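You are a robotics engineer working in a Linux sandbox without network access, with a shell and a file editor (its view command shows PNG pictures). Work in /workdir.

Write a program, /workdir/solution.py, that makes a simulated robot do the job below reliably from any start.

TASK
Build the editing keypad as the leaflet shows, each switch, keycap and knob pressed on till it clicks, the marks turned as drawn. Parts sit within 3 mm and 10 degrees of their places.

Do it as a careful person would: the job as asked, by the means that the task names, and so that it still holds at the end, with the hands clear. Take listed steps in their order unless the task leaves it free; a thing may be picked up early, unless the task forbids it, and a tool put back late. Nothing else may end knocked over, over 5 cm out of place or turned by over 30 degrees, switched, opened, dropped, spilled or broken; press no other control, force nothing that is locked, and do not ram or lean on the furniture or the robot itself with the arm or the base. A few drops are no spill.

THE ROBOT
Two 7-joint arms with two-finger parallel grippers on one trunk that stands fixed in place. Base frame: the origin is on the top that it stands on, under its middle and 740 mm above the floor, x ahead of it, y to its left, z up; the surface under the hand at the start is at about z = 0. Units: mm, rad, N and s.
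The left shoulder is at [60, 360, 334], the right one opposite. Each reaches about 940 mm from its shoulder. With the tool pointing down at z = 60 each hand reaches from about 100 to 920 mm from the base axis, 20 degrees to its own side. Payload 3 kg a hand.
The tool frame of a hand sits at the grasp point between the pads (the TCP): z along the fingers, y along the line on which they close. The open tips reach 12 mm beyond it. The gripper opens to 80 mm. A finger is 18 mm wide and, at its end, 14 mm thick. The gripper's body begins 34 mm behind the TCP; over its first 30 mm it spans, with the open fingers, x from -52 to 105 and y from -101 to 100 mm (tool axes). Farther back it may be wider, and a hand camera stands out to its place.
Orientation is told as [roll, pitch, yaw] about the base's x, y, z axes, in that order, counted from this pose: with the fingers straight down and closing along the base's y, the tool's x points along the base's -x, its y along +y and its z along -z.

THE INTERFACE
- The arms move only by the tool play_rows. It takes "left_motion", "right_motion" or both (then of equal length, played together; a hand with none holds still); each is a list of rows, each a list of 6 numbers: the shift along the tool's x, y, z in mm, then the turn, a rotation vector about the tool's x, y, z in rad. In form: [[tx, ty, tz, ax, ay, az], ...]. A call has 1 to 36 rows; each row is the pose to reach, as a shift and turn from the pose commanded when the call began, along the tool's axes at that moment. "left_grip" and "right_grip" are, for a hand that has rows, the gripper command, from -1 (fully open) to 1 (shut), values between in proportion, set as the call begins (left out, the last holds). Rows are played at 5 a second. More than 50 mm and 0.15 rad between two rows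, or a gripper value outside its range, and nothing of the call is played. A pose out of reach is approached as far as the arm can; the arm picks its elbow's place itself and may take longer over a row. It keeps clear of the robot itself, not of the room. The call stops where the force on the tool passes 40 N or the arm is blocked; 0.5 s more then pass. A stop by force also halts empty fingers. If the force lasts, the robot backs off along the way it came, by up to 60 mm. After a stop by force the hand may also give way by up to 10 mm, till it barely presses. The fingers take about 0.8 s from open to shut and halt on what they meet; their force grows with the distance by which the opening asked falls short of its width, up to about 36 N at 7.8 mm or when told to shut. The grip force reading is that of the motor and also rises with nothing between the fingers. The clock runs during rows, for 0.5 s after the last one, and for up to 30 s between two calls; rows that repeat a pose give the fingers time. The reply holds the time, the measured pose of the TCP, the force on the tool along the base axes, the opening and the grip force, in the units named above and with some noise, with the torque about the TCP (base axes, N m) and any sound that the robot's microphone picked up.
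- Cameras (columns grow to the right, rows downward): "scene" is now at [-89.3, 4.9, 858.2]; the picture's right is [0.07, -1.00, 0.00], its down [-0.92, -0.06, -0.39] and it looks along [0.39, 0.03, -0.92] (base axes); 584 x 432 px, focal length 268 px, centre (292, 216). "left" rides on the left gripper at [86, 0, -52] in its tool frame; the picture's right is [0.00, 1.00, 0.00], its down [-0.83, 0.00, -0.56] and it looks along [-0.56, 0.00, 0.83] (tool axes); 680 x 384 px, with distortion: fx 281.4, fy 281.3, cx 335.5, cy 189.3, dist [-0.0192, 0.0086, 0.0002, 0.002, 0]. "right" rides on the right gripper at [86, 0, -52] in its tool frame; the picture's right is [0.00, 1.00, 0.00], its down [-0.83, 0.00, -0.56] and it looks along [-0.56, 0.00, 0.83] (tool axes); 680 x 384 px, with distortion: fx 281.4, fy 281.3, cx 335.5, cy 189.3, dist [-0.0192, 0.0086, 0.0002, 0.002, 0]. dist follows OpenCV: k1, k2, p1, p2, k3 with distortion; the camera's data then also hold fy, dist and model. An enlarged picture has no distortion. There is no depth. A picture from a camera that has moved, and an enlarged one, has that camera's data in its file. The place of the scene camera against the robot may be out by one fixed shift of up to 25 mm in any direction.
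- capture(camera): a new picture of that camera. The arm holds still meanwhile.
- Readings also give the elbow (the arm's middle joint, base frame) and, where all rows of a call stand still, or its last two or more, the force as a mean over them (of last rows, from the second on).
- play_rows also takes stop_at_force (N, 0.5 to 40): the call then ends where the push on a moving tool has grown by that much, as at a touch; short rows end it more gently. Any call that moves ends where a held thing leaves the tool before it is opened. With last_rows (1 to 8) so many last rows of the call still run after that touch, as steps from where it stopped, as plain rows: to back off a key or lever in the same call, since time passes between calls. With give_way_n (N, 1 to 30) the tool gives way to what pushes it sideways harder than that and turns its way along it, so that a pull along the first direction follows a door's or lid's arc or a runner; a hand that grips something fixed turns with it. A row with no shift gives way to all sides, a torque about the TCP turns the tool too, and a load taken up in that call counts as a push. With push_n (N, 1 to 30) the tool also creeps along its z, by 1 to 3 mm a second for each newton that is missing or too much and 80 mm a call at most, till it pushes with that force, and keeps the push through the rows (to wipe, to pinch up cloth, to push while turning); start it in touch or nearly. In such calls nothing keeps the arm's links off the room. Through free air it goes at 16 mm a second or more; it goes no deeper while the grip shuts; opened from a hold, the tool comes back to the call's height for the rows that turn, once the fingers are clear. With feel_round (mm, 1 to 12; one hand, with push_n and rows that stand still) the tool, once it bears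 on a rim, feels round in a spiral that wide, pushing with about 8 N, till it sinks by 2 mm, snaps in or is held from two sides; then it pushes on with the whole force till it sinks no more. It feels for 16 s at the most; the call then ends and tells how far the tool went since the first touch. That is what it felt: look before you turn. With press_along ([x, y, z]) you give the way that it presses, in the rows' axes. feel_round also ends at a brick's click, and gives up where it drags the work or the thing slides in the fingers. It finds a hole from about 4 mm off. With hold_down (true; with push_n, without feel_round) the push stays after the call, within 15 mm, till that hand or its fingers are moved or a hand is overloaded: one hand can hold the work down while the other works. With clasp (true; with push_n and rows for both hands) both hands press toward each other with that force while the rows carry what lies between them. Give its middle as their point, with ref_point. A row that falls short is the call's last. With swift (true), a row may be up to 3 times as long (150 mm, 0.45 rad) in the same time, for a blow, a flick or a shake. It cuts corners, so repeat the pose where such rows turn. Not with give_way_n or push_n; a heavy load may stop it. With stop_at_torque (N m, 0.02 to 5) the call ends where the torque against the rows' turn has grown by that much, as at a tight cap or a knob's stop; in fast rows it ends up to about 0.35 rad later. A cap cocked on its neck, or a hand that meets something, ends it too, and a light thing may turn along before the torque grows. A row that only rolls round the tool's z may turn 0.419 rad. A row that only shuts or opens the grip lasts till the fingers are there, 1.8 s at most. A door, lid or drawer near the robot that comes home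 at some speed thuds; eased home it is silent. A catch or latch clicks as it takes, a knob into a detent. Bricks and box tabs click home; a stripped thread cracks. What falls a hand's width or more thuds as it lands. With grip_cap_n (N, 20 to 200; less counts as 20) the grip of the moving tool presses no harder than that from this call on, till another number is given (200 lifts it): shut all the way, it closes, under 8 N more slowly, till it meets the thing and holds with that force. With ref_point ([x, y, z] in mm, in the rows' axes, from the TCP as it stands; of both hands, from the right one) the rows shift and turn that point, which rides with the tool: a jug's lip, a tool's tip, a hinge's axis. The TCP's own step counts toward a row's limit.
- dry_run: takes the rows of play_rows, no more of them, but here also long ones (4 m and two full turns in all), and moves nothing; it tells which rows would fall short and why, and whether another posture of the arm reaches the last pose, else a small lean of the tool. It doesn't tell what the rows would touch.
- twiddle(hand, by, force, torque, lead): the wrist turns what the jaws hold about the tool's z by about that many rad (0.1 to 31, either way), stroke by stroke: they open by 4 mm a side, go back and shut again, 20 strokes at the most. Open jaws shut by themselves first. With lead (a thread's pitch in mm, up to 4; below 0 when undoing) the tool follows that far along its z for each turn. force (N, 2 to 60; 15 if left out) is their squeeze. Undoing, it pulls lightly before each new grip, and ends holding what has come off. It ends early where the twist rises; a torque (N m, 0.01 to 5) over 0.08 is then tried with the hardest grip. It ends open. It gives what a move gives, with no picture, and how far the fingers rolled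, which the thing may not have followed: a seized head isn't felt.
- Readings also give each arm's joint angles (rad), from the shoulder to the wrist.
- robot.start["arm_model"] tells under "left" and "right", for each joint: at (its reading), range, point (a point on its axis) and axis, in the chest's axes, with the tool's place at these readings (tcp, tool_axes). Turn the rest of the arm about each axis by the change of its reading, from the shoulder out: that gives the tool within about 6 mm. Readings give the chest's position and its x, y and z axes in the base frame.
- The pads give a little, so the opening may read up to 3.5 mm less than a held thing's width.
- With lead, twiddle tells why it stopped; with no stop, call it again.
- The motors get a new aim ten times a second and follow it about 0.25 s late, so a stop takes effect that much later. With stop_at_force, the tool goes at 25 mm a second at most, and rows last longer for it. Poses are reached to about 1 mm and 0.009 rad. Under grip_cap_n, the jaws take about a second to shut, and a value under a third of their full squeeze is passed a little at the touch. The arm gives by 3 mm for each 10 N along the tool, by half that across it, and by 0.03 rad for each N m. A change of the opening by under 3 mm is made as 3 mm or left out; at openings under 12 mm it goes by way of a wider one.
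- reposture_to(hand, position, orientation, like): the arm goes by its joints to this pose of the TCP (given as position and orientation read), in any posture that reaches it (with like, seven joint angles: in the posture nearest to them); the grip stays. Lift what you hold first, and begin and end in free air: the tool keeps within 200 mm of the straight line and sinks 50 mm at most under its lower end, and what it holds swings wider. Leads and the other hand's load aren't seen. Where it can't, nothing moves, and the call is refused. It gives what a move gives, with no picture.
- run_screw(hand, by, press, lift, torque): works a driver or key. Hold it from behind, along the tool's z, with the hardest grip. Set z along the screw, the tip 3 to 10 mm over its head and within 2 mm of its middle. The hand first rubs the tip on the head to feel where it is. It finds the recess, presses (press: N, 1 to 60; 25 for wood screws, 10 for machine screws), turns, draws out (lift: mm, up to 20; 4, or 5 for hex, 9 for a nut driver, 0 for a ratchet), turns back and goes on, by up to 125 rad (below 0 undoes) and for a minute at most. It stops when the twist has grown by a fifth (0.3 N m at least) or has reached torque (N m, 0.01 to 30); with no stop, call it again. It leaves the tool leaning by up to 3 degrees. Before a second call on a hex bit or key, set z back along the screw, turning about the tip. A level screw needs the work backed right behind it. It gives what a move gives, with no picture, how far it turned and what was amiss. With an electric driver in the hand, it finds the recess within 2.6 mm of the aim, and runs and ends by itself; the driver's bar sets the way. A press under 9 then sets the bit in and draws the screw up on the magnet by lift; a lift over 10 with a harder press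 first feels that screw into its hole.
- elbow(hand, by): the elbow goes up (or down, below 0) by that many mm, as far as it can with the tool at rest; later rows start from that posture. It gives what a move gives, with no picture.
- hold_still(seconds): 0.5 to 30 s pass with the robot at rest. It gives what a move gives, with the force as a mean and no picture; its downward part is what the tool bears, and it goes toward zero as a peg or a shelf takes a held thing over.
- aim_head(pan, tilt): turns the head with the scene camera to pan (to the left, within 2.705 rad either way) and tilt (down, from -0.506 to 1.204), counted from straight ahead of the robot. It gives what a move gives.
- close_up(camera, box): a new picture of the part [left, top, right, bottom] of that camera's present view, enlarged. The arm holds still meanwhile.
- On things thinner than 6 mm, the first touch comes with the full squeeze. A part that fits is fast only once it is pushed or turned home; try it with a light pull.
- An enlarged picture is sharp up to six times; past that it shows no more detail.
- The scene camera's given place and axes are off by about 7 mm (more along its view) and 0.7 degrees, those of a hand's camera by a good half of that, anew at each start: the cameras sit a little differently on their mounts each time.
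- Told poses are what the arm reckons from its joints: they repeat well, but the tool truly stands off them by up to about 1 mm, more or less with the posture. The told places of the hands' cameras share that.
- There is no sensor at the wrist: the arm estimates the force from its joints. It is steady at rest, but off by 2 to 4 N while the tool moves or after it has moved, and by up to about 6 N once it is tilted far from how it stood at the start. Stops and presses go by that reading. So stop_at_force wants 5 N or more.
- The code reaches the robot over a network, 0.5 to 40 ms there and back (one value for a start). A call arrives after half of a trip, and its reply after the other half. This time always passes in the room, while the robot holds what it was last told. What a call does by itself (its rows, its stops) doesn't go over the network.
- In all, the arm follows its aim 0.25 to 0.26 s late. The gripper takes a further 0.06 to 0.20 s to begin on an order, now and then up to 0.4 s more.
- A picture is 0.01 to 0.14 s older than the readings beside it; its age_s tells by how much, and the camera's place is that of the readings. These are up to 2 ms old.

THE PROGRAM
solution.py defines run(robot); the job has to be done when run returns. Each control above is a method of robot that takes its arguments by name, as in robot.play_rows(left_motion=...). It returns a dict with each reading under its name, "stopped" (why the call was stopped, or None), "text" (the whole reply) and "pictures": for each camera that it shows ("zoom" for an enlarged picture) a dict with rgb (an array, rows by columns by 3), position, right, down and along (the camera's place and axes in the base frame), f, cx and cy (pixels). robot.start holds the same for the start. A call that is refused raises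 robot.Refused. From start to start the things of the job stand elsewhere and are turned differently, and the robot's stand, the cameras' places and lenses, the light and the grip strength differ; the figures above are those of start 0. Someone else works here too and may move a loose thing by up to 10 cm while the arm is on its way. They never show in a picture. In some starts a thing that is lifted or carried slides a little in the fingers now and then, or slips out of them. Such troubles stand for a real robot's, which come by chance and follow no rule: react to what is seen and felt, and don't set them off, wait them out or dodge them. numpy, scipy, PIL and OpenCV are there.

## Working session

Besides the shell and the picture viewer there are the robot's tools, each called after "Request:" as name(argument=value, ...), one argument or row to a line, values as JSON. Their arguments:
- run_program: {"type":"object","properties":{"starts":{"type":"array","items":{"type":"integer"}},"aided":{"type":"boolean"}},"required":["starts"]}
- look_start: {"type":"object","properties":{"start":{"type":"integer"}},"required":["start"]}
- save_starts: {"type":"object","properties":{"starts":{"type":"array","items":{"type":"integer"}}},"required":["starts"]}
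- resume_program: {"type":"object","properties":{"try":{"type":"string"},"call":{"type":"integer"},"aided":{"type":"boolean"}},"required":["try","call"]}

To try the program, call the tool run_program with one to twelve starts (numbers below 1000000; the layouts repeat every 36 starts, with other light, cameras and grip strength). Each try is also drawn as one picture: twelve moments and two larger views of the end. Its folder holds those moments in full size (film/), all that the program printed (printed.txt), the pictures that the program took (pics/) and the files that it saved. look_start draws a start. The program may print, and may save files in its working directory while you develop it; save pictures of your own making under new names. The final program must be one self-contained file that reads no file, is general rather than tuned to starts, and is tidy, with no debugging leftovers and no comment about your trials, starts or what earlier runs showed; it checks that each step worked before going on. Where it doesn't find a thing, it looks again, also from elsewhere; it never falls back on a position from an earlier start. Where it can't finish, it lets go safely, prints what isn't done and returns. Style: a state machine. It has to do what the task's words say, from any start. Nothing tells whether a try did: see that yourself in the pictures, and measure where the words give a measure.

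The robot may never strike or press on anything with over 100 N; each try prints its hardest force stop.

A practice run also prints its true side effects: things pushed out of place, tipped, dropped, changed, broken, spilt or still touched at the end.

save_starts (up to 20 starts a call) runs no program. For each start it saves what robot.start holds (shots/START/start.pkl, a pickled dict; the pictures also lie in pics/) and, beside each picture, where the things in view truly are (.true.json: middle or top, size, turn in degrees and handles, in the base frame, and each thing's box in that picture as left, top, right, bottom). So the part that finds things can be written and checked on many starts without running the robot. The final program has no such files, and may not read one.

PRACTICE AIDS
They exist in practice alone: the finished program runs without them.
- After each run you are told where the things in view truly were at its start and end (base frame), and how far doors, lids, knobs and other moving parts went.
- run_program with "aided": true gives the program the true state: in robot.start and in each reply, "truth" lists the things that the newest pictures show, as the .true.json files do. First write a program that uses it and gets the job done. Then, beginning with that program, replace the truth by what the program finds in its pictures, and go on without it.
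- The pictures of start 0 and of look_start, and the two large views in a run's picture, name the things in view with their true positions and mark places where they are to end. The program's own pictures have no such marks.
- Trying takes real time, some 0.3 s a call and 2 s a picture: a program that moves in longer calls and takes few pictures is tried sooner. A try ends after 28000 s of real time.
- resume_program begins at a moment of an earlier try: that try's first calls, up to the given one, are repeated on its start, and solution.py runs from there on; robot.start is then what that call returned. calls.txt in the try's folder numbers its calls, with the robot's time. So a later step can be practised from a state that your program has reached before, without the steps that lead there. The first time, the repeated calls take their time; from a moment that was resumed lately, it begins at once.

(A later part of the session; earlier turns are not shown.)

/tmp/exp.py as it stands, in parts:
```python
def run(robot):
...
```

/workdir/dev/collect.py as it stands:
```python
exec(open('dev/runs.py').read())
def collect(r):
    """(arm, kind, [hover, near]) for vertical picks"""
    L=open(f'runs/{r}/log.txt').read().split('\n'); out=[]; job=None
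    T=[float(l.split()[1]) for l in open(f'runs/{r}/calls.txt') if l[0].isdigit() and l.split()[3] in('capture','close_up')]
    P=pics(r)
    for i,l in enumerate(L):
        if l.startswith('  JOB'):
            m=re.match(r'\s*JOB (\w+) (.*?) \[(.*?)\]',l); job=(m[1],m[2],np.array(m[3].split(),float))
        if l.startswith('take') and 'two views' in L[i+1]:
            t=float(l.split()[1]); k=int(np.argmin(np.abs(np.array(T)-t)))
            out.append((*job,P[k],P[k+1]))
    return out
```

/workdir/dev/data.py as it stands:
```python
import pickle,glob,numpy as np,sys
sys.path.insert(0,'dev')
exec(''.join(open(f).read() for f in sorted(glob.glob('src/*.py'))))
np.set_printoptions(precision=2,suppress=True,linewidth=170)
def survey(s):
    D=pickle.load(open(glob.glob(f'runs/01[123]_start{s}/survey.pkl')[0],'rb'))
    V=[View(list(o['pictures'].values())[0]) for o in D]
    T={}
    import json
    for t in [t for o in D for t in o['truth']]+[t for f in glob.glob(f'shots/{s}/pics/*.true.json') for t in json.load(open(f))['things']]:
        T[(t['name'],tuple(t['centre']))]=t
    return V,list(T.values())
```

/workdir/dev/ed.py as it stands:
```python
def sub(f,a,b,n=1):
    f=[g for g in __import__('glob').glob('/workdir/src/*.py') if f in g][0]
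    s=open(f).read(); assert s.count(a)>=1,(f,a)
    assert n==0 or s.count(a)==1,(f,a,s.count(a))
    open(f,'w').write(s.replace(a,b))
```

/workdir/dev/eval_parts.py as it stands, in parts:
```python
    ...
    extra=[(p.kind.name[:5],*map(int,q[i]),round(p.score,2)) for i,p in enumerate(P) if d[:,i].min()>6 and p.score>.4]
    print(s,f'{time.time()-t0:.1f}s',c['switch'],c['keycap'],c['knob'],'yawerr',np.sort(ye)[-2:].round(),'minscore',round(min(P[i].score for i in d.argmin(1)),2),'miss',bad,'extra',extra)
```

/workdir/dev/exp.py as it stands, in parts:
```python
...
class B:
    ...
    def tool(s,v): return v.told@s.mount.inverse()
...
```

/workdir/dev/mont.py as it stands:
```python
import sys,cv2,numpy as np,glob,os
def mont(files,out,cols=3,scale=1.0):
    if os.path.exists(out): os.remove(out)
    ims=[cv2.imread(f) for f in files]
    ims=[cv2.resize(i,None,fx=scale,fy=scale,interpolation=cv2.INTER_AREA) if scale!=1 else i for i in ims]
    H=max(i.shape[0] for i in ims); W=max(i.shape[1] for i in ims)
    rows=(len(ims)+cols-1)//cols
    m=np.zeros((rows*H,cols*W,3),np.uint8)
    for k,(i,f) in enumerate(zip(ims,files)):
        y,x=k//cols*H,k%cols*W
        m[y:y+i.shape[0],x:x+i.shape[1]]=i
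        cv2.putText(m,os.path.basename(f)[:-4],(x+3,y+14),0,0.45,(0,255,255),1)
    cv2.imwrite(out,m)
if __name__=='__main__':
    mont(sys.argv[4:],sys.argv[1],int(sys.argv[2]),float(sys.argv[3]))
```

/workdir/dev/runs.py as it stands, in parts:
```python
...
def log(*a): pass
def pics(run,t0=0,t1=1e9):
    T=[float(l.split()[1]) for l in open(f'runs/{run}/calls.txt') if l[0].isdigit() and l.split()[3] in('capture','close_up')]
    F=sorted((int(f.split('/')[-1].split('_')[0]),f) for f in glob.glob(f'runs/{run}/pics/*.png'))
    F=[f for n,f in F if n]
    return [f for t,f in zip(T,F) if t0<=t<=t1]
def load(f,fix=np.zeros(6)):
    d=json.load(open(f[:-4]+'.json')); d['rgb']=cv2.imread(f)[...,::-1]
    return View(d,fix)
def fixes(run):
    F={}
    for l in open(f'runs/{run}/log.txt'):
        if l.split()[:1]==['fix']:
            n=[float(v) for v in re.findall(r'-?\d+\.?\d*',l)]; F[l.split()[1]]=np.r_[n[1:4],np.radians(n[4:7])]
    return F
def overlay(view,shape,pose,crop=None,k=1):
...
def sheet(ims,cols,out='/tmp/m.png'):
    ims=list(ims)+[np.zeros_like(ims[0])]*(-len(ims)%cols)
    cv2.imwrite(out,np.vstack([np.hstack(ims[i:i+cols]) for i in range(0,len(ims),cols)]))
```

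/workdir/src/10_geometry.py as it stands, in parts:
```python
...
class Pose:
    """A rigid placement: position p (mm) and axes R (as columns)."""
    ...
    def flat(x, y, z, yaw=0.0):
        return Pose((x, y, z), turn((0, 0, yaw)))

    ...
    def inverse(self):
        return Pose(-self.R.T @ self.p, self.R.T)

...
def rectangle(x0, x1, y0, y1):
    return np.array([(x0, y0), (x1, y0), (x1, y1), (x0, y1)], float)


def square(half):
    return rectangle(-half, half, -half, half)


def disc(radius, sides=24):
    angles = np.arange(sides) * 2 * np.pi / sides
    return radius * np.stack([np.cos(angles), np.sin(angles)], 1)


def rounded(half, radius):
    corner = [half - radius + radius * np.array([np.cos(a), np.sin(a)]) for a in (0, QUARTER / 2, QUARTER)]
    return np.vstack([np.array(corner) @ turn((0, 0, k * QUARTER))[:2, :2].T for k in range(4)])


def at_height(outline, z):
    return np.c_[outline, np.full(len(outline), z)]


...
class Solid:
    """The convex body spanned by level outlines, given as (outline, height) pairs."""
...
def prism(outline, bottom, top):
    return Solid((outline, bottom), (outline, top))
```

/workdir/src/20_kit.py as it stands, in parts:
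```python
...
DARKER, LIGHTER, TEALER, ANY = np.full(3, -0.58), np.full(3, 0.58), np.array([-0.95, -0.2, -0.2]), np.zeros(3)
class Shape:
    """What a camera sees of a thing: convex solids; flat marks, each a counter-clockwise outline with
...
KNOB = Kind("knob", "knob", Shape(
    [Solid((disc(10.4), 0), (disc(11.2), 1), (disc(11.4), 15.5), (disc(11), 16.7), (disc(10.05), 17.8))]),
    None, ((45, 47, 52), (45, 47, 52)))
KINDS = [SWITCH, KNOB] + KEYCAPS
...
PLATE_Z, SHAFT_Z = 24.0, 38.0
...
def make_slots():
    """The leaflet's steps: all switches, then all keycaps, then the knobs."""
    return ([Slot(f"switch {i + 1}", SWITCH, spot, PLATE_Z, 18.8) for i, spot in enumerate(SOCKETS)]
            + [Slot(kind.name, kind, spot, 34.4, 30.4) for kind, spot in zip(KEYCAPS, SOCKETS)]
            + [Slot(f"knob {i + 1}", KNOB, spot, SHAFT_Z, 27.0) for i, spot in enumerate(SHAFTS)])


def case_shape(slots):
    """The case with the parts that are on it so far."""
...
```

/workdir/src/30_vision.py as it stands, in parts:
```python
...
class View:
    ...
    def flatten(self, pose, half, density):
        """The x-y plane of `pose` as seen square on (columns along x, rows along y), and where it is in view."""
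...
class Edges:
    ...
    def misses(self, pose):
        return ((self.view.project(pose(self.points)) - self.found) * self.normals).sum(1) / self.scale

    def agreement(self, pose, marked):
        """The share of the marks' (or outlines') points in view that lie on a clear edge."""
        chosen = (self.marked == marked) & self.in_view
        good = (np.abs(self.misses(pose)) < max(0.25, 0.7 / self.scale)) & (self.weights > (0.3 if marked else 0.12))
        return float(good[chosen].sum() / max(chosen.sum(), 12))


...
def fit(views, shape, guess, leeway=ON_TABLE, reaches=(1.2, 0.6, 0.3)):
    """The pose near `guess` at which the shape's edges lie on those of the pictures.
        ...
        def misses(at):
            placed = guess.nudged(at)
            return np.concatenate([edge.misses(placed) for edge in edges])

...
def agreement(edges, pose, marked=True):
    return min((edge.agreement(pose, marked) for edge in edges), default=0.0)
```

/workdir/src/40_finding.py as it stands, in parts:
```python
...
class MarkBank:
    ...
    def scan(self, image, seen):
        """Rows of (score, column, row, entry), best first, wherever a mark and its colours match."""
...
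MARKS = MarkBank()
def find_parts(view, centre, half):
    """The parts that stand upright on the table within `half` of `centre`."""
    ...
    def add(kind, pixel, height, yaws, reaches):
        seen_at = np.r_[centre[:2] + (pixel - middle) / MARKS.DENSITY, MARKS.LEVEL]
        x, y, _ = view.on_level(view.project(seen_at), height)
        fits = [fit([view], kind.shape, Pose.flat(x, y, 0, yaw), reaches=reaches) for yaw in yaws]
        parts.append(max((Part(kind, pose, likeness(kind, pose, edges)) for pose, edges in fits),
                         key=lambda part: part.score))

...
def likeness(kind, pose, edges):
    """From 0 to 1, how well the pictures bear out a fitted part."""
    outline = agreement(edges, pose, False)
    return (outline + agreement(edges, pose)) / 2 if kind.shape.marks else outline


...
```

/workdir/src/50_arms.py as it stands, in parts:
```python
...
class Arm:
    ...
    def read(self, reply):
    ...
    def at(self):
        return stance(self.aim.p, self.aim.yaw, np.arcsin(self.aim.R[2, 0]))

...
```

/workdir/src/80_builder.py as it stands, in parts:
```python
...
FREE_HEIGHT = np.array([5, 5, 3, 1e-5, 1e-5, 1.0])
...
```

View /tmp/m.png

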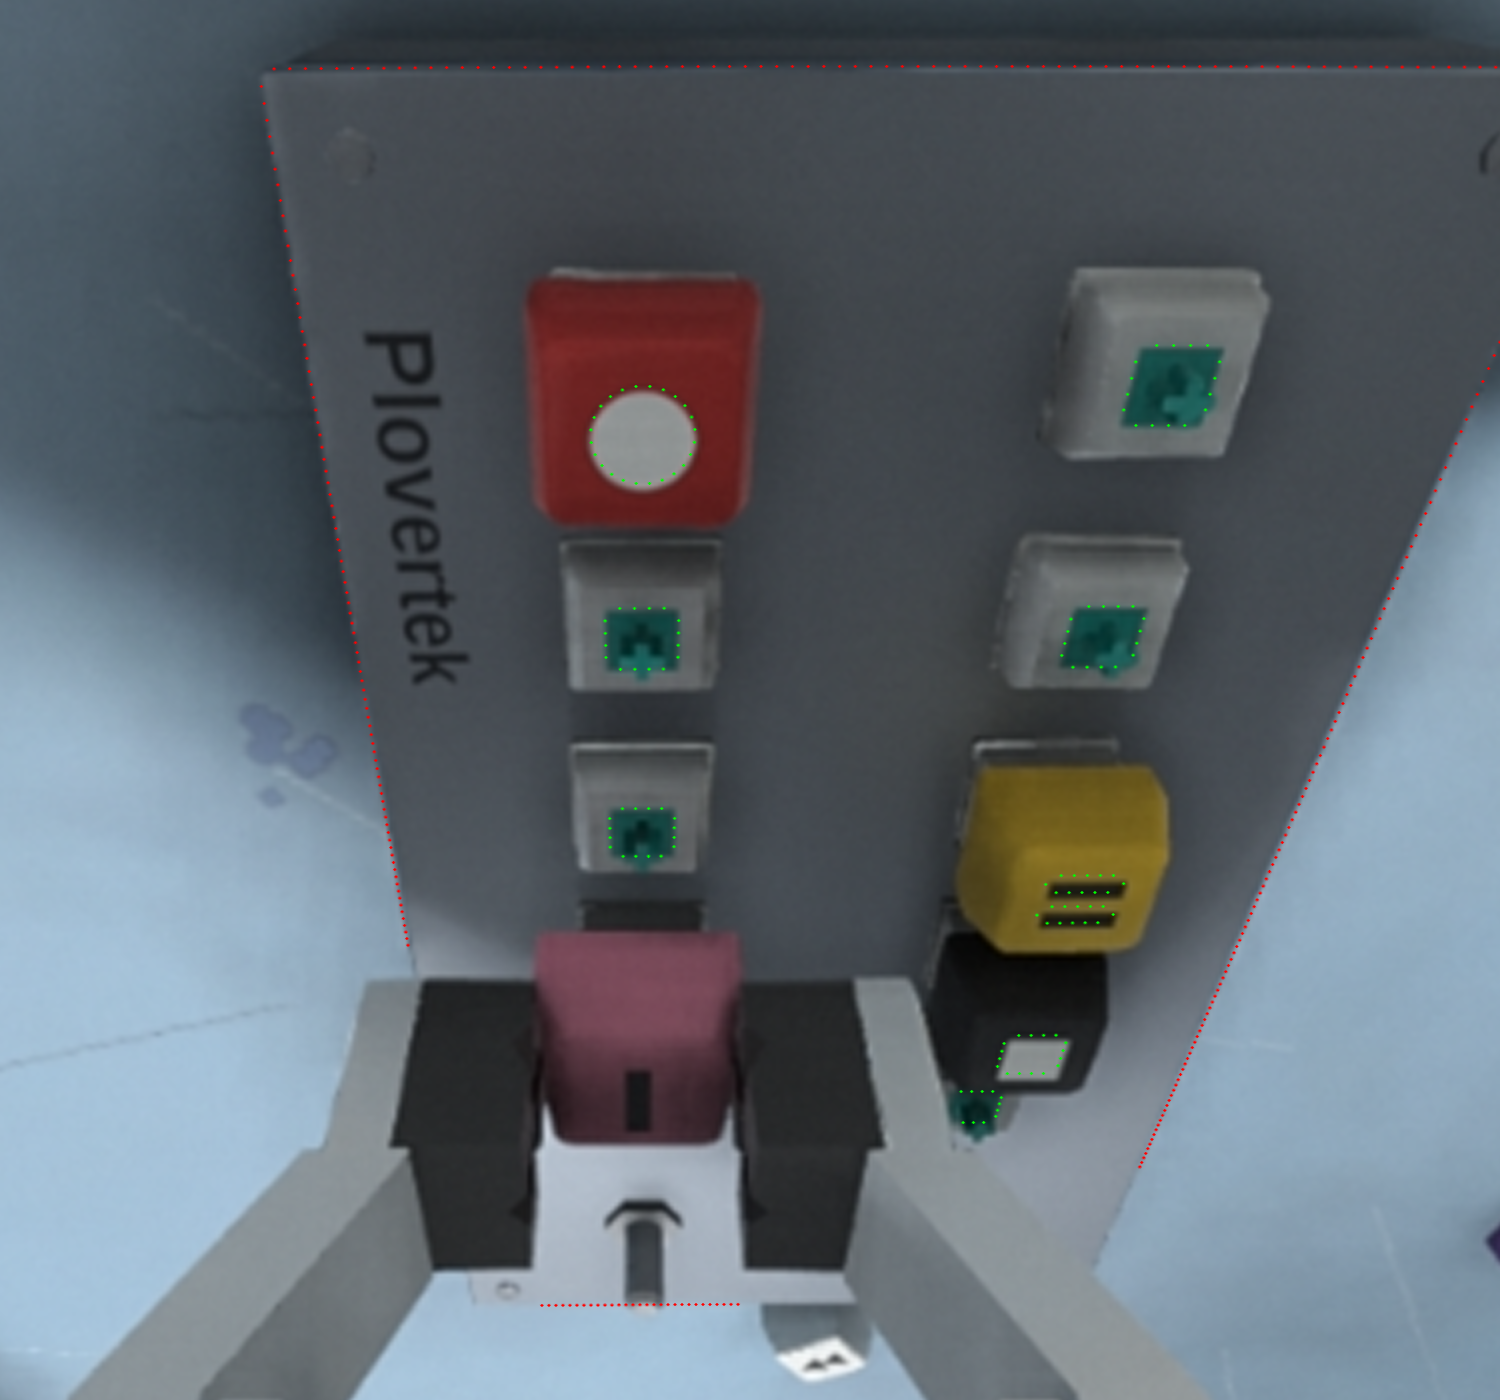

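```bash
cd /workdir; python - <<'E'
import sys; sys.path.insert(0,'dev')
from ed import sub
sub('20_','Solid((rounded(9, 1.2), 0), (rounded(9, 1.2), 3), (rounded(7.5, 1.9), 9.9), (rounded(6.8, 1.4), 10.5))','Solid((rounded(9.15, 1.2), 0), (rounded(9.15, 1.2), 3.35), (rounded(7.6, 1.8), 10), (rounded(6.8, 1.3), 10.5))')
sub('20_','at_height(np.array(mark, float), 10.5)','at_height(np.array(mark, float), 10.8)')
sub('20_','"keycap": (10.5, 10.5, 18.0, 2.0)','"keycap": (10.8, 10.8, 18.3, 1.0)')
sub('20_','(12.0, 15.7, 15.7, 7.8)','(12.0, 15.7, 15.7, 7.3)')
sub('20_','(x, -3.27), (x + 5, 0), (x, 3.27)]) for x in (-5, 0)','(x, -3.22), (x + 4.93, 0), (x, 3.22)]) for x in (-4.93, 0)')
sub('20_','rectangle(1, 3.4, -3.9, 3.9), rectangle(-3.4, -1, -3.9, 3.9)','rectangle(1, 3.35, -3.85, 3.85), rectangle(-3.35, -1, -3.85, 3.85)')
sub('20_','1, square(3.47)),','1, square(3.43)),'); sub('20_','disc(3.97)','disc(3.93)'); sub('20_','disc(4.5, 4)','disc(4.55, 4)')
sub('20_','rectangle(-4.45, 4.45, -1.14, 1.14)','rectangle(-4.4, 4.4, -1.12, 1.12)')
sub('20_','(rounded(6.3, 0.4), 0), (rounded(6.95, 0.5), 0.7), (rounded(6.95, 0.5), 5.2)','(rounded(6.1, 0.4), 0), (rounded(6.92, 0.5), 1.35), (rounded(6.92, 0.5), 5.25)')
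sub('20_','Solid((rounded(7.85, 0.7), 5.2), (rounded(7.85, 0.7), 6.2))','prism(rounded(7.85, 0.7), 5.25, 6.2)')
sub('20_','(rounded(7.3, 0.7), 6.2), (rounded(7.1, 0.7), 10.3), (rounded(5.93, 0.7), 11.9)','(rounded(7.48, 0.7), 6.2), (rounded(7.17, 0.7), 10.2), (rounded(5.9, 0.7), 11.9)')
sub('20_','''     Solid((rectangle(-2.06, 2.06, -0.65, 0.65), 11.9), (rectangle(-2.06, 2.06, -0.65, 0.65), 15.6)),
     Solid((rectangle(-0.65, 0.65, -2.06, 2.06), 11.9), (rectangle(-0.65, 0.65, -2.06, 2.06), 15.6))],
    [(at_height(square(3.47), 12.0)''','''     prism(rectangle(-2.07, 2.07, -0.7, 0.7), 11.9, 15.75), prism(rectangle(-0.7, 0.7, -2.07, 2.07), 11.9, 15.75)],
    [(at_height(square(3.45), 12.0)''')
sub('20_','(disc(10.4), 0), (disc(11.2), 1), (disc(11.4), 15.5), (disc(11), 16.7), (disc(10.05), 17.8)','(disc(10.55), 0), (disc(11.15), 1.5), (disc(11.4), 16), (disc(10.15), 17.8)')
E
cat >> dev/collect.py <<'E'
MOUNT=Pose((86,0,-52),Rotation.from_matrix(np.array([[0,1,0],[-.83,0,-.56],[-.56,0,.83]]).T).as_matrix())
def wides(r):
    """(view, filled names, case guess, slot name) at each aim"""
    L=open(f'runs/{r}/log.txt').read().split('\n'); filled=[]; out=[]; case=None
    T=np.array([float(l.split()[1]) for l in open(f'runs/{r}/calls.txt') if l[0].isdigit() and l.split()[3] in('capture','close_up')]); P=pics(r)
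    for i,l in enumerate(L):
        if l.startswith('  JOB'): m=re.match(r'\s*JOB (\w+) (.*?) \[(.*?)\] -> (.*?) \[',l)
        if l.startswith('    case'): n=[float(x) for x in re.findall(r'-?\d+\.?\d*',l)]; case=Pose.flat(*n[:3],np.radians(n[3]))
        if l.startswith('let_go'): filled=filled+[m[4]]
        if l.startswith('aim'):
            k=int(np.argmin(np.abs(T-float(l.split()[1]))))
            f=[p for p in P[k:k+2] if 'zoom' not in p]
            if f: out.append((f[0],m[1],m[2],filled,case))
    return out
def wide_view(r,f,arm,name):
    kind=[k for k in KINDS if k.name==name][0]
    v=load(f,fixes(r)[arm]); tool=v.told@MOUNT.inverse()
    fingers=[tool@Pose.flat(0,0,0,yaw)@Pose((0,kind.width/2-.6,0)) for yaw in (0,np.pi)]
    v.screens=[(PALM,tool)]+[(s,f) for s in FINGER for f in fingers]+[(kind.body,Pose.flat(*tool((0,0,12.5+kind.tips)),tool.yaw))]
    return v
E
cat > /tmp/a.py <<'E'
exec(open('dev/collect.py').read())
for r in ('017_start0','017_start2'):
  W=wides(r); last=None
  for f,arm,name,filled,case in W:
    if (len(filled),arm)==last: continue
    last=(len(filled),arm)
    v=wide_view(r,f,arm,name); S=make_slots()
    for s in S: s.filled=s.name in filled
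    full=case_shape(S)
    rim=Shape([],[m for m in full.marks if m[0][0,2]<25],full.covers,1.2)
    sw=Shape([],[m for m in full.marks if 25<m[0][0,2]<35],full.covers,1.2); kc=Shape([],[m for m in full.marks if m[0][0,2]>35],full.covers,1.2)
    p,e=fit([v],full,case,np.array([8,8,1,1e-5,1e-5,.05]),(5,2.5,1.2))
    p,e=fit([v],rim,p,np.array([2,2,1,.001,.001,.02]),(.8,.5)); o=f'{arm[0]} {len(filled)} {p.p} {agreement(e,p):.2f} {agreement(e,p,False):.2f}'
    for sh in (sw,kc):
        if sh.marks:
            q,e=fit([v],sh,p,np.array([1e-3,1e-3,2,1e-5,1e-5,1e-5]),(1.5,.8,.5)); o+=f' | {(q.p-p.p)[2]:.2f} {agreement(e,q):.2f}'
    print(o)
E
python /tmp/a.py
```

```text
l 0 [335.77 164.98   0.44] 0.80 0.97
l 1 [335.78 165.24   0.54] 0.90 0.98 | 0.00 0.00
l 2 [338.71 164.44   0.51] 0.98 0.96 | 0.00 0.00
l 3 [338.12 163.96   0.49] 0.99 0.96 | 0.16 0.69
l 4 [336.35 164.46   0.57] 0.98 0.86 | 0.13 0.62
l 5 [335.65 165.63   0.55] 0.93 0.94 | 0.43 0.89
r 6 [335.45 165.27  -0.36] 0.95 0.87 | 0.31 0.90
r 7 [335.15 164.65  -0.57] 1.00 0.86 | 0.25 0.88
l 8 [335.13 164.34   0.02] 1.00 0.94 | 0.45 0.91
l 9 [335.18 164.71   0.24] 0.00 0.83 | 0.31 0.88
l 10 [330.39 166.11   0.35] 0.00 0.96 | 0.31 0.65 | 0.96 1.00
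l 11 [329.86 167.13  -0.14] 0.00 0.94 | 0.33 0.83 | 0.00 0.00
l 12 [329.88 166.76  -0.09] 0.00 0.95 | 0.48 0.85 | 0.73 0.98
l 13 [327.19 167.37   0.46] 0.00 1.00 | -0.04 0.78 | 0.21 0.80
l 14 [323.82 165.83   0.21] 0.00 0.93 | 0.25 0.89 | 0.61 1.00
l 15 [325.7  166.32   0.57] 0.00 0.89 | 1.48 0.70 | 1.18 0.94
l 16 [326.48 167.79   0.09] 0.00 0.78 | 0.50 0.67 | 0.79 1.00
r 16 [326.58 167.15  -0.36] 0.00 0.92 | 0.38 0.62 | 0.78 1.00
r 17 [327.14 167.73   0.05] 0.00 0.60 | 0.00 0.00 | 0.05 0.29
l 18 [321.35 166.09   0.21] 0.00 0.90 | 0.37 0.83 | 0.78 0.88
l 0 [330.07 151.68   0.55] 0.99 0.96
l 1 [329.63 152.72   0.36] 0.99 0.94 | 0.00 0.00
l 2 [329.59 153.4    0.2 ] 0.99 0.90 | 0.00 0.00
l 3 [328.6  153.77   0.27] 1.00 0.90 | 0.51 0.69
l 4 [327.34 155.26   0.81] 0.98 0.96 | 0.45 0.72
l 5 [327.13 155.42   1.15] 0.96 0.92 | 0.24 0.84
r 6 [326.67 156.68   0.12] 0.96 0.92 | 0.22 0.86
l 7 [326.41 154.91   0.96] 0.91 1.00 | 0.30 0.91
l 8 [325.31 155.63   0.35] 1.00 0.95 | 0.53 0.88
l 9 [325.29 154.65   0.35] 1.00 0.91 | 0.41 0.88 | 0.81 0.94
l 10 [324.98 155.38   0.21] 0.91 0.97 | 0.40 0.93 | 0.97 1.00
l 11 [325.13 155.85   0.37] 0.64 0.94 | 0.71 0.98 | 0.95 0.86
l 12 [323.93 158.44   0.87] 1.00 0.91 | 0.49 0.91 | 0.66 1.00
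r 12 [323.39 158.76   0.27] 0.48 0.87 | 0.18 0.90 | 0.63 1.00
r 13 [323.06 155.06   0.27] 0.43 0.92 | 0.15 0.90 | 0.97 0.86
r 14 [320.15 154.94  -0.03] 0.20 0.94 | 0.00 0.00 | 0.56 0.78
```

```bash
cd /workdir; python - <<'E'
import sys; sys.path.insert(0,'dev')
from ed import sub
sub('20_','spot, PLATE_Z, 18.8)','spot, PLATE_Z, 19.15)'); sub('20_','spot, 34.4, 30.4)','spot, 34.9, 31.2)'); sub('20_','SHAFT_Z, 27.0)','SHAFT_Z, 26.2)')
E
cat > /tmp/a.py <<'E'
exec(open('dev/runs.py').read())
import subprocess
F=pics('017_start2',590,595)+pics('017_start2',222,226)+pics('017_start2',168,176)+pics('017_start0',1448,1451.5)[:1]+pics('017_start0',1477,1499)[:4]
print(F); subprocess.run(['python','dev/mont.py','/tmp/m.png','3','0.75']+F)
v=load(F[0],fixes('017_start2')['left']); print([(p.kind.name,p.pose.p,p.score) for p in find_parts(v,np.array([136,42.]),(45,45))])
image, seen = v.flatten(Pose((136,42, 11)), (61,61), 1.5); print(MARKS.scan(image,seen)[:3])
E
python /tmp/a.py
```

```text
['runs/017_start2/pics/712_zoom.png', 'runs/017_start2/pics/718_zoom.png', 'runs/017_start2/pics/719_left.png', 'runs/017_start2/pics/239_zoom.png', 'runs/017_start2/pics/247_left.png', 'runs/017_start2/pics/249_left.png', 'runs/017_start0/pics/1917_zoom.png', 'runs/017_start0/pics/1950_zoom.png', 'runs/017_start0/pics/1960_zoom.png', 'runs/017_start0/pics/1963_zoom.png', 'runs/017_start0/pics/1969_zoom.png']
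[]
[]
```

View /tmp/m.png

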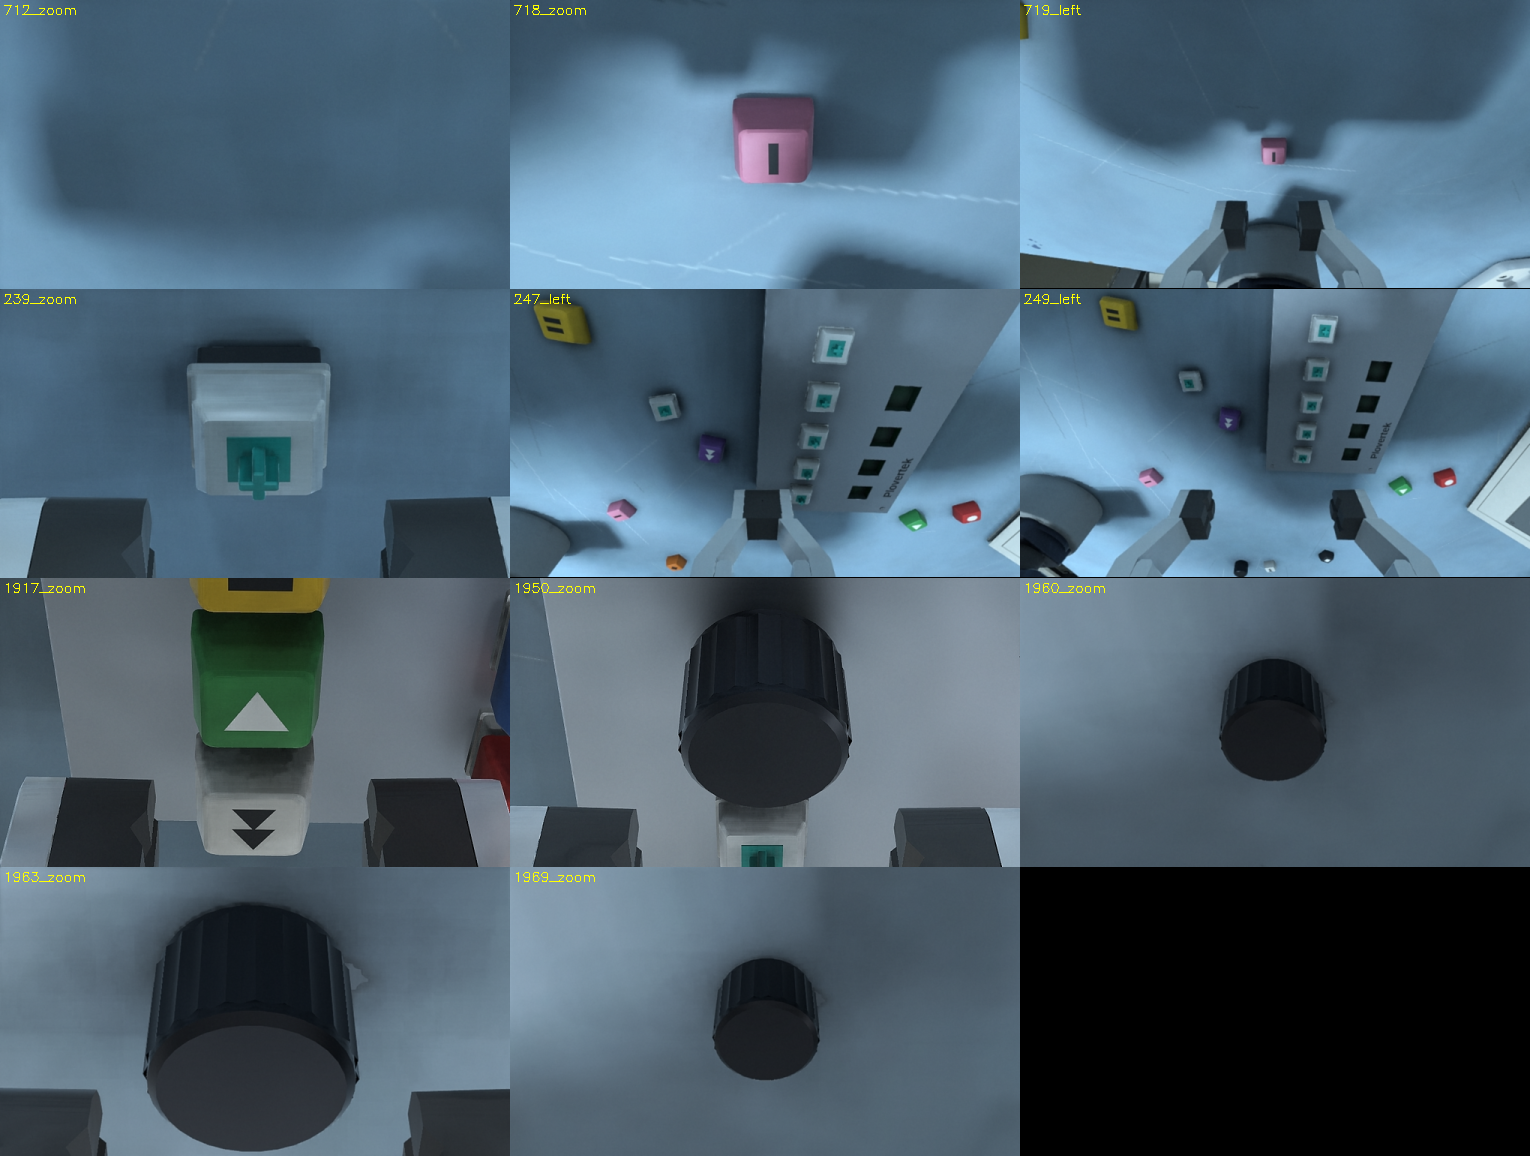

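```bash
cd /workdir; cat > /tmp/a.py <<'E'
exec(open('dev/runs.py').read())
v=load('runs/017_start2/pics/718_zoom.png',fixes('017_start2')['left']); print([(p.kind.name,p.pose.p,p.score) for p in find_parts(v,np.array([136,42.]),(45,45))])
image, seen = v.flatten(Pose((136,42, 11)), (61,61), 1.5); H=MARKS.scan(image,seen); print([(h[0].round(2),MARKS.entries[int(h[3])][0].name) for h in H[:4]]); print(v.image[215,335], v.image[215,350])
v=load('runs/017_start2/pics/719_left.png',fixes('017_start2')['left']); print([(p.kind.name,p.pose.p,p.score) for p in find_parts(v,np.array([136,42.]),(125,125))])
F=fixes('017_start0')['left']; ims=[]
for n in (1960,1963,1969):
    v=load(f'runs/017_start0/pics/{n}_zoom.png',F); P=find_parts(v,np.array([382,432.]),(45,45)); print([(p.kind.name,p.pose.p,p.score) for p in P])
    p,e=fit([v],KNOB.shape,Pose.flat(381,432,0),reaches=(4,2,1,.5)); print(p.p,likeness(KNOB,p,e), np.percentile(np.abs(e[0].misses(p)),[50,75,90]),np.percentile(e[0].weights,[10,50])); ims.append(overlay(v,KNOB.shape,p,20,3))
sheet(ims,3)
E
python /tmp/a.py
```

```text
[]
[]
[193. 148. 185.] [50. 62. 70.]
[]
[('knob', array([380.28, 431.89,   0.  ]), 0.9367816091954023)]
[380.28 431.89  -0.  ] 0.9252873563218391 [0.07 0.13 0.22] [0.5 0.5]
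[('knob', array([382.35, 431.42,   0.  ]), 0.7283950617283951)]
[381.66 431.29   0.  ] 0.40828402366863903 [0.2  0.39 0.47] [0.  0.5]
[]
[381.4  431.61   0.  ] 0.838150289017341 [0.09 0.19 0.32] [0.5 0.5]
```

View /tmp/m.png

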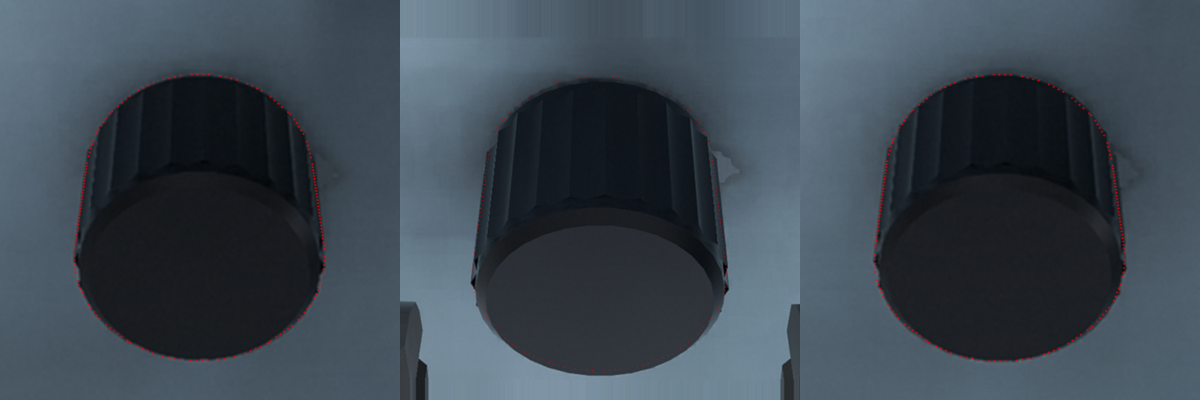

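```bash
cd /workdir; python - <<'E'
import sys; sys.path.insert(0,'dev')
from ed import sub
sub('20_','(disc(10.55), 0), (disc(11.15), 1.5), (disc(11.4), 16), (disc(10.15), 17.8)','(disc(10.5), 0), (disc(11.15), 1.5), (disc(11.2), 16), (disc(10.1), 17.8)')
sub('20_','(17.8, 17.8, 22.6, 4.0)','(17.8, 17.8, 22.4, 4.0)')
sub('30_','max(0.25, 0.7 / self.scale)','max(0.4, 0.7 / self.scale)')
sub('40_','<= 6.8 * self.DENSITY','<= 6.2 * self.DENSITY')
sub('40_','(darkness > 0.25)','(darkness > 0.15)')
E
cat > dev/eval_hand.py <<'E'
exec(open('dev/collect.py').read())
import time
bad=0;n=0;sc=[];t0=time.time()
for r in sys.argv[1:]:
    L=open(f'runs/{r}/log.txt').read().split('\n'); seen=set()
    T=np.array([float(l.split()[1]) for l in open(f'runs/{r}/calls.txt') if l[0].isdigit() and l.split()[3] in('capture','close_up')]); P=pics(r)
    for i,l in enumerate(L):
        if l.startswith('  JOB'):
            m=re.match(r'\s*JOB (\w+) (.*?) \[(.*?)\]',l); at=np.array(m[3].split(),float); t=float(L[i+1].split()[1])
            key=(m[1],m[2],*np.round(at[:2]/20),round(at[3]))
            if key in seen: continue
            seen.add(key)
            ks=np.nonzero(T>t+.3)[0]
            if not len(ks): continue
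            f=P[ks[0]]; v=load(f,fixes(r)[m[1]]); found=find_parts(v,at[:2],(45,45))
            hit=[p for p in found if p.kind.name==m[2] and np.linalg.norm(p.pose.p[:2]-at[:2])<20]; n+=1
            if not hit: print(r,f[-13:],m[2],[(p.kind.name,round(p.score,2)) for p in found])
            else: sc.append(hit[0].score)
print(n,np.sort(sc)[:8],time.time()-t0)
E
python dev/eval_hand.py 017_start0 017_start2; python dev/eval_parts.py | cut -c1-230
```

```text
017_start0 1921_zoom.png knob []
017_start0 1926_zoom.png knob []
017_start2 /987_zoom.png knob []
0 5.4s 9 9 2 yawerr [2. 5.] minscore 0.75 miss [] extra []
1 4.1s 9 10 2 yawerr [4. 7.] minscore 0.69 miss [] extra [('blue ', 545, -114, 0.61)]
2 4.3s 9 9 2 yawerr [3. 4.] minscore 0.76 miss [] extra []
3 4.2s 9 9 3 yawerr [2. 3.] minscore 0.72 miss [] extra [('knob', 588, 76, 0.57)]
4 4.0s 8 9 1 yawerr [3. 3.] minscore 0.7 miss [] extra []
5 5.0s 9 10 1 yawerr [2. 2.] minscore 0.76 miss [('knurled knob', [210.0, 340.0])] extra [('black', 543, 221, 0.57)]
6 4.7s 7 10 1 yawerr [4. 4.] minscore 0.63 miss [] extra [('purpl', 569, 346, 0.57)]
7 5.7s 4 9 2 yawerr [4. 4.] minscore 0.72 miss [] extra []
8 4.2s 8 9 2 yawerr [3. 4.] minscore 0.67 miss [('key switch', [216.0, 380.0])] extra []
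9 5.5s 9 10 3 yawerr [3. 4.] minscore 0.72 miss [] extra [('purpl', 590, 212, 0.68), ('knob', 80, 19, 0.55)]
10 5.8s 9 11 2 yawerr [2. 3.] minscore 0.77 miss [] extra [('purpl', 572, 174, 0.66), ('black', 576, 196, 0.56)]
11 4.1s 9 9 2 yawerr [1. 2.] minscore 0.72 miss [] extra []
12 4.7s 6 9 3 yawerr [2. 2.] minscore 0.72 miss [] extra [('knob', 541, 261, 0.56)]
13 5.5s 9 9 3 yawerr [3. 4.] minscore 0.73 miss [] extra [('knob', 597, 393, 0.83)]
14 4.4s 9 10 3 yawerr [4. 4.] minscore 0.68 miss [] extra [('knob', 631, 192, 0.77), ('purpl', 561, 265, 0.56)]
15 5.9s 8 9 3 yawerr [3. 4.] minscore 0.76 miss [] extra [('knob', 593, 132, 0.77)]
16 4.4s 9 9 2 yawerr [2. 4.] minscore 0.72 miss [] extra [('switc', 219, 100, 0.75)]
17 4.7s 9 9 2 yawerr [3. 4.] minscore 0.72 miss [] extra []
18 6.0s 8 9 3 yawerr [5. 5.] minscore 0.69 miss [] extra [('knob', 83, 19, 0.8), ('knob', 83, -19, 0.61)]
19 5.0s 8 9 4 yawerr [3. 3.] minscore 0.63 miss [] extra [('knob', -18, 26, 0.61), ('knob', 85, -18, 0.6)]Traceback (most recent call last):
  File "/workdir/dev/eval_hand.py", line 9, in <module>
    m=re.match(r'\s*JOB (\w+) (.*?) \[(.*?)\]',l); at=np.array(m[3].split(),float); t=float(L[i+1].split()[1])
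                                                                                            ~~~~~~~~~~~~~~^^^
IndexError: list index out of range
```

```bash
cd /workdir; sed -i 's/^        if l.startswith(.  JOB.):$/        if l.startswith("  JOB") and L[i+1]:/' dev/eval_hand.py; cat > /tmp/a.py <<'E'
exec(open('dev/runs.py').read())
ims=[]
for r,n,arm,c in (('017_start0',1926,'right',(231,-182)),('017_start2',987,'right',(281,306))):
    v=load(f'runs/{r}/pics/{n}_zoom.png',fixes(r)[arm]); ims.append(v.image[...,::-1].astype(np.uint8))
    image,seen=v.flatten(Pose((*c,11)),(61,61),1.5)
    grey = np.log(image.mean(2) + 10)
    darkness = cv2.GaussianBlur(grey, (0, 0), 30) - cv2.GaussianBlur(grey, (0, 0), 9)
    for row, column in np.argwhere((darkness == cv2.dilate(darkness, np.ones((31, 31)))) & (darkness > 0.05)):
        patch = cv2.getRectSubPix(image, (17, 17), (float(column), float(row))); print(row,column,darkness[row,column],seen[row,column],np.median(patch,(0,1)),np.percentile(patch,95))
    p,e=fit([v],KNOB.shape,Pose.flat(*c,0),reaches=(4,2,1,.5)); print(p.p,likeness(KNOB,p,e))
sheet(ims,2)
E
python /tmp/a.py
```

```text
55 0 0.07289314 False [ 78.73  98.67 114.03] 116.47722
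88 82 0.7882235 True [11.93 19.48 26.89] 36.41185
184 76 0.09308958 False [ 78.01  96.34 111.22] 113.29227
[ 232.15 -184.36    0.  ] 0.9595375722543352
0 0 0.092103004 False [57.57 75.2  89.72] 89.71644
0 83 0.5001509 False [21.8  29.73 36.91] 40.700867
0 125 0.16048288 False [46.05 55.8  65.21] 67.20701
0 184 0.15298271 False [48.88 59.49 67.44] 67.89921
91 81 0.77494764 True [12.74 19.31 25.84] 36.748035
[281.   306.63   0.  ] 0.06358381502890173
```

View /tmp/m.png

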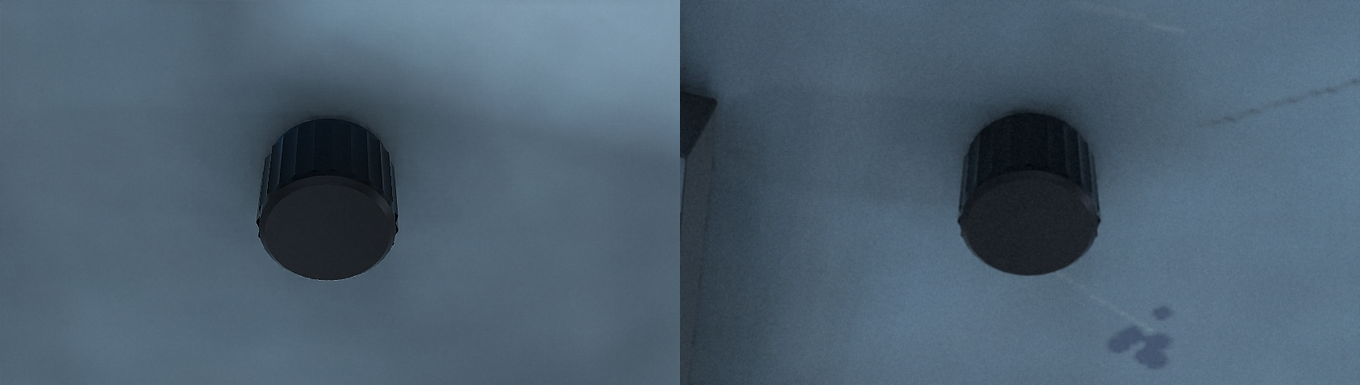

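```bash
cd /workdir; python - <<'E'
import sys; sys.path.insert(0,'dev')
from ed import sub
sub('20_','''the way the colour changes on entering it; and covers, solids that only hide what lies behind them."""

    def __init__(self, solids=(), marks=(), covers=(), spacing=0.5):
        self.solids, self.marks, self.covers, self.spacing = list(solids), list(marks), list(covers), spacing
''','''the way the colour changes on entering it (`contrast` is that for the solids); and covers, solids that
    only hide what lies behind them."""

    def __init__(self, solids=(), marks=(), covers=(), spacing=0.5, contrast=ANY):
        self.solids, self.marks, self.covers = list(solids), list(marks), list(covers)
        self.spacing, self.contrast = spacing, contrast
''')
sub('20_','(disc(10.1), 17.8))]),','(disc(10.1), 17.8))], contrast=DARKER),')
sub('30_','returnPoints=False)[:, 0]]','clockwise=True, returnPoints=False)[:, 0]]')
sub('30_','[(outline, ANY) for outline in outlines]','[(outline, shape.contrast) for outline in outlines]')
sub('30_','        self.marked = self.contrasts.any(1)\n','        self.marked = self.contrasts.any(1) & (np.array(owners)[seen] >= len(outlines))\n')
sub('30_','np.where(self.marked[:, None], (slope','np.where(self.contrasts.any(1)[:, None], (slope')
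sub('40_','(4, 2, 1, 0.5))\n    return distinct','(7, 4, 2, 1, 0.5))\n    return distinct')
E
python dev/eval_hand.py 017_start0 017_start2; sed -i "s/'minscore',/'knob',[round(p.score,2) for p in P if p.kind is KNOB],'min',/" dev/eval_parts.py;  python dev/eval_parts.py | cut -c1-200 | sed 's/yawerr.*knob \[/[/'
```

```text
017_start0 1921_zoom.png knob []
017_start2 /987_zoom.png knob []
73 [0.84 0.9  0.91 0.91 0.93 0.93 0.93 0.94] 6.408680438995361
0 5.5s 9 9 2 [1.0, 1.0] min 0.75 miss [] extra []
1 4.2s 9 10 2 [1.0, 0.98] min 0.69 miss [] extra [('blue ', 545, -114, 0.61)]
2 4.5s 9 9 2 [1.0, 0.97] min 0.76 miss [] extra []
3 4.6s 9 9 3 [0.99, 0.98, 0.57] min 0.72 miss [] extra [('knob', 588, 76, 0.57)]
4 4.0s 8 9 1 [0.99] min 0.7 miss [] extra []
5 5.1s 9 10 2 [1.0, 0.89] min 0.76 miss [] extra [('black', 543, 221, 0.57)]
6 5.2s 7 10 1 [0.9] min 0.63 miss [] extra [('purpl', 569, 346, 0.57)]
7 6.1s 4 9 4 [1.0, 1.0, 0.58, 0.57] min 0.72 miss [] extra [('knob', 26, -467, 0.58), ('knob', 84, -19, 0.57)]
8 4.4s 8 9 3 [1.0, 0.88, 0.57] min 0.67 miss [('key switch', [216.0, 380.0])] extra [('knob', 157, -83, 0.57)]
9 5.9s 9 10 3 [1.0, 0.97, 0.58] min 0.72 miss [] extra [('purpl', 590, 212, 0.68), ('knob', 80, 19, 0.58)]
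10 6.1s 9 11 2 [1.0, 1.0] min 0.77 miss [] extra [('purpl', 572, 174, 0.66), ('black', 576, 196, 0.56)]
11 4.7s 9 9 2 [0.99, 0.88] min 0.72 miss [] extra []
12 5.1s 6 9 2 [0.91, 0.88] min 0.72 miss [] extra []
13 6.1s 9 9 3 [0.96, 0.81, 0.81] min 0.73 miss [] extra [('knob', 598, 393, 0.81)]
14 4.6s 9 10 3 [1.0, 1.0, 0.83] min 0.68 miss [] extra [('knob', 631, 192, 0.83), ('purpl', 561, 265, 0.56)]
15 6.5s 8 9 3 [1.0, 0.98, 0.81] min 0.76 miss [] extra [('knob', 593, 132, 0.81)]
16 5.3s 9 9 2 [0.92, 0.92] min 0.72 miss [] extra [('switc', 219, 100, 0.75)]
17 5.0s 9 9 2 [0.97, 0.71] min 0.71 miss [] extra []
18 6.3s 8 9 3 [1.0, 0.86, 0.61] min 0.69 miss [] extra [('knob', 83, 19, 0.86), ('knob', 83, -19, 0.61)]
19 5.1s 8 9 4 [1.0, 0.99, 0.65, 0.6] min 0.73 miss [] extra [('knob', 85, -18, 0.65), ('knob', -19, 26, 0.6)]
```

```bash
cd /workdir; cat > /tmp/a.py <<'E'
exec(open('dev/runs.py').read())
r='017_start2'; v=load(f'runs/{r}/pics/987_zoom.png',fixes(r)['right']); print(fixes(r), v.camera.p)
ims=[]
p=Pose.flat(276,306,0)
for reach in (7,4,2,1,.5):
    p,e=fit([v],KNOB.shape,p,reaches=(reach,)); print(p.p,likeness(KNOB,p,e),np.percentile(e[0].misses(p),[10,50,90]),np.percentile(e[0].weights,[10,50,90]))
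ims.append(overlay(v,KNOB.shape,p,20,3))
p,e=fit([v],KNOB.shape,p,FREE_HEIGHT*3,reaches=(2,1,.5)); print(p.p,likeness(KNOB,p,e)); ims.append(overlay(v,KNOB.shape,p,20,3))
sheet(ims,2)
E
python /tmp/a.py; grep -A8 "^choose 816" runs/017_start2/log.txt | cut -c1-150
```

```text
{'left': array([ 0.06,  1.36, -6.49, -0.  , -0.  ,  0.  ]), 'right': array([-0.39, -0.94,  0.97, -0.  ,  0.  , -0.  ])} [194.04 289.27 119.77]
[280.97 306.69  -0.  ] 0.6763005780346821 [-0.77 -0.07  0.3 ] [0.5 0.5 0.5]
[280.95 306.66  -0.  ] 0.9593023255813954 [-0.04  0.14  0.3 ] [0.5 0.5 0.5]
[280.93 306.65   0.  ] 0.9479768786127167 [-0.03  0.18  0.33] [0.5 0.5 0.5]
[280.86 306.77   0.  ] 0.8670520231213873 [0.02 0.2  0.41] [0.5 0.5 0.5]
[280.91 306.92   0.  ] 0.48554913294797686 [0.11 0.41 0.72] [0.5 0.5 0.5]
[279.69 306.45   1.53] 0.9710982658959537
choose 816.30
  JOB right knob [280.97 305.8   16.5    0.19   0.  ] -> knob 1 [310.07 224.45  43.83   1.45   0.  ] 1
approach 816.30
    seen [0.07 0.92 0.  ] 0.00 0.93
take 819.60
    two views [-0.24 -0.09  0.31] 0.87
    creep [-0.08  0.12 -0.01] [0.11 0.4  0.25]
    gripped [-0.07 -0.13 16.49] 20.70
carry 825.00
```

```bash
cd /workdir; python - <<'E'
import sys; sys.path.insert(0,'dev')
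from ed import sub
sub('30_','for tolerance in np.array([1.0, 0.5, 0.3, 0.2, 0.2]) * reach:','for tolerance in np.maximum(np.array([1.0, 0.5, 0.3, 0.2]) * reach, 0.4):')
sub('20_','(disc(10.5), 0), (disc(11.15), 1.5), (disc(11.2), 16), (disc(10.1), 17.8)','(disc(10.55), 0), (disc(11.2), 1.5), (disc(11.3), 16), (disc(10.15), 17.8)')
sub('30_','reaches=(1.2, 0.6, 0.3)','reaches=(1.2, 0.6, 0.5)')
sub('40_','(1.2, 0.6, 0.3))','(1.2, 0.6, 0.5))')
sub('40_','(7, 4, 2, 1, 0.5))','(7, 4, 2, 1))')
sub('40_','if part.score > 0.55]','if part.score > 0.62]')
E
python dev/eval_hand.py 017_start0 017_start2; python dev/eval_parts.py | cut -c1-200 | sed 's/yawerr \(.*\) knob \[/\1 [/'
```

```text
017_start0 1921_zoom.png knob []
73 [0.84 0.87 0.88 0.91 0.92 0.94 0.95 0.95] 6.395498275756836
0 5.6s 9 9 2 [2. 2.] [1.0, 1.0] min 0.75 miss [] extra []
1 4.1s 9 9 2 [3. 4.] [1.0, 0.98] min 0.73 miss [] extra []
2 4.3s 9 9 2 [1. 2.] [1.0, 0.97] min 0.76 miss [] extra []
3 4.3s 9 9 2 [2. 2.] [0.99, 0.98] min 0.73 miss [] extra []
4 4.4s 8 9 1 [1. 2.] [0.99] min 0.72 miss [] extra []
5 5.3s 9 9 2 [1. 1.] [1.0, 0.89] min 0.76 miss [] extra []
6 5.1s 7 9 1 [2. 2.] [0.89] min 0.66 miss [] extra []
7 6.0s 4 9 2 [3. 4.] [1.0, 1.0] min 0.67 miss [] extra []
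8 4.6s 8 9 2 [2. 2.] [1.0, 0.88] min 0.66 miss [('key switch', [216.0, 380.0])] extra []
9 6.0s 9 10 2 [2. 2.] [1.0, 0.96] min 0.74 miss [] extra [('purpl', 590, 212, 0.68)]
10 5.9s 9 10 2 [2. 2.] [1.0, 1.0] min 0.76 miss [] extra [('purpl', 572, 174, 0.66)]
11 4.5s 9 9 2 [1. 1.] [1.0, 0.89] min 0.73 miss [] extra []
12 5.0s 6 9 2 [1. 1.] [0.92, 0.87] min 0.73 miss [] extra []
13 5.9s 9 9 3 [1. 2.] [0.95, 0.75, 0.73] min 0.73 miss [] extra [('knob', 598, 393, 0.75)]
14 4.5s 9 9 3 [2. 3.] [1.0, 0.99, 0.88] min 0.69 miss [] extra [('knob', 631, 192, 0.88)]
15 5.8s 8 9 3 [2. 2.] [1.0, 0.98, 0.88] min 0.76 miss [] extra [('knob', 593, 132, 0.88)]
16 4.7s 9 9 2 [2. 4.] [0.96, 0.95] min 0.74 miss [] extra [('switc', 219, 100, 0.74)]
17 4.9s 9 9 2 [2. 3.] [0.95, 0.73] min 0.73 miss [] extra []
18 5.8s 8 9 2 [4. 4.] [0.99, 0.85] min 0.71 miss [] extra [('knob', 83, 19, 0.85)]
19 4.9s 8 9 2 [1. 1.] [1.0, 0.96] min 0.73 miss [] extra []
```

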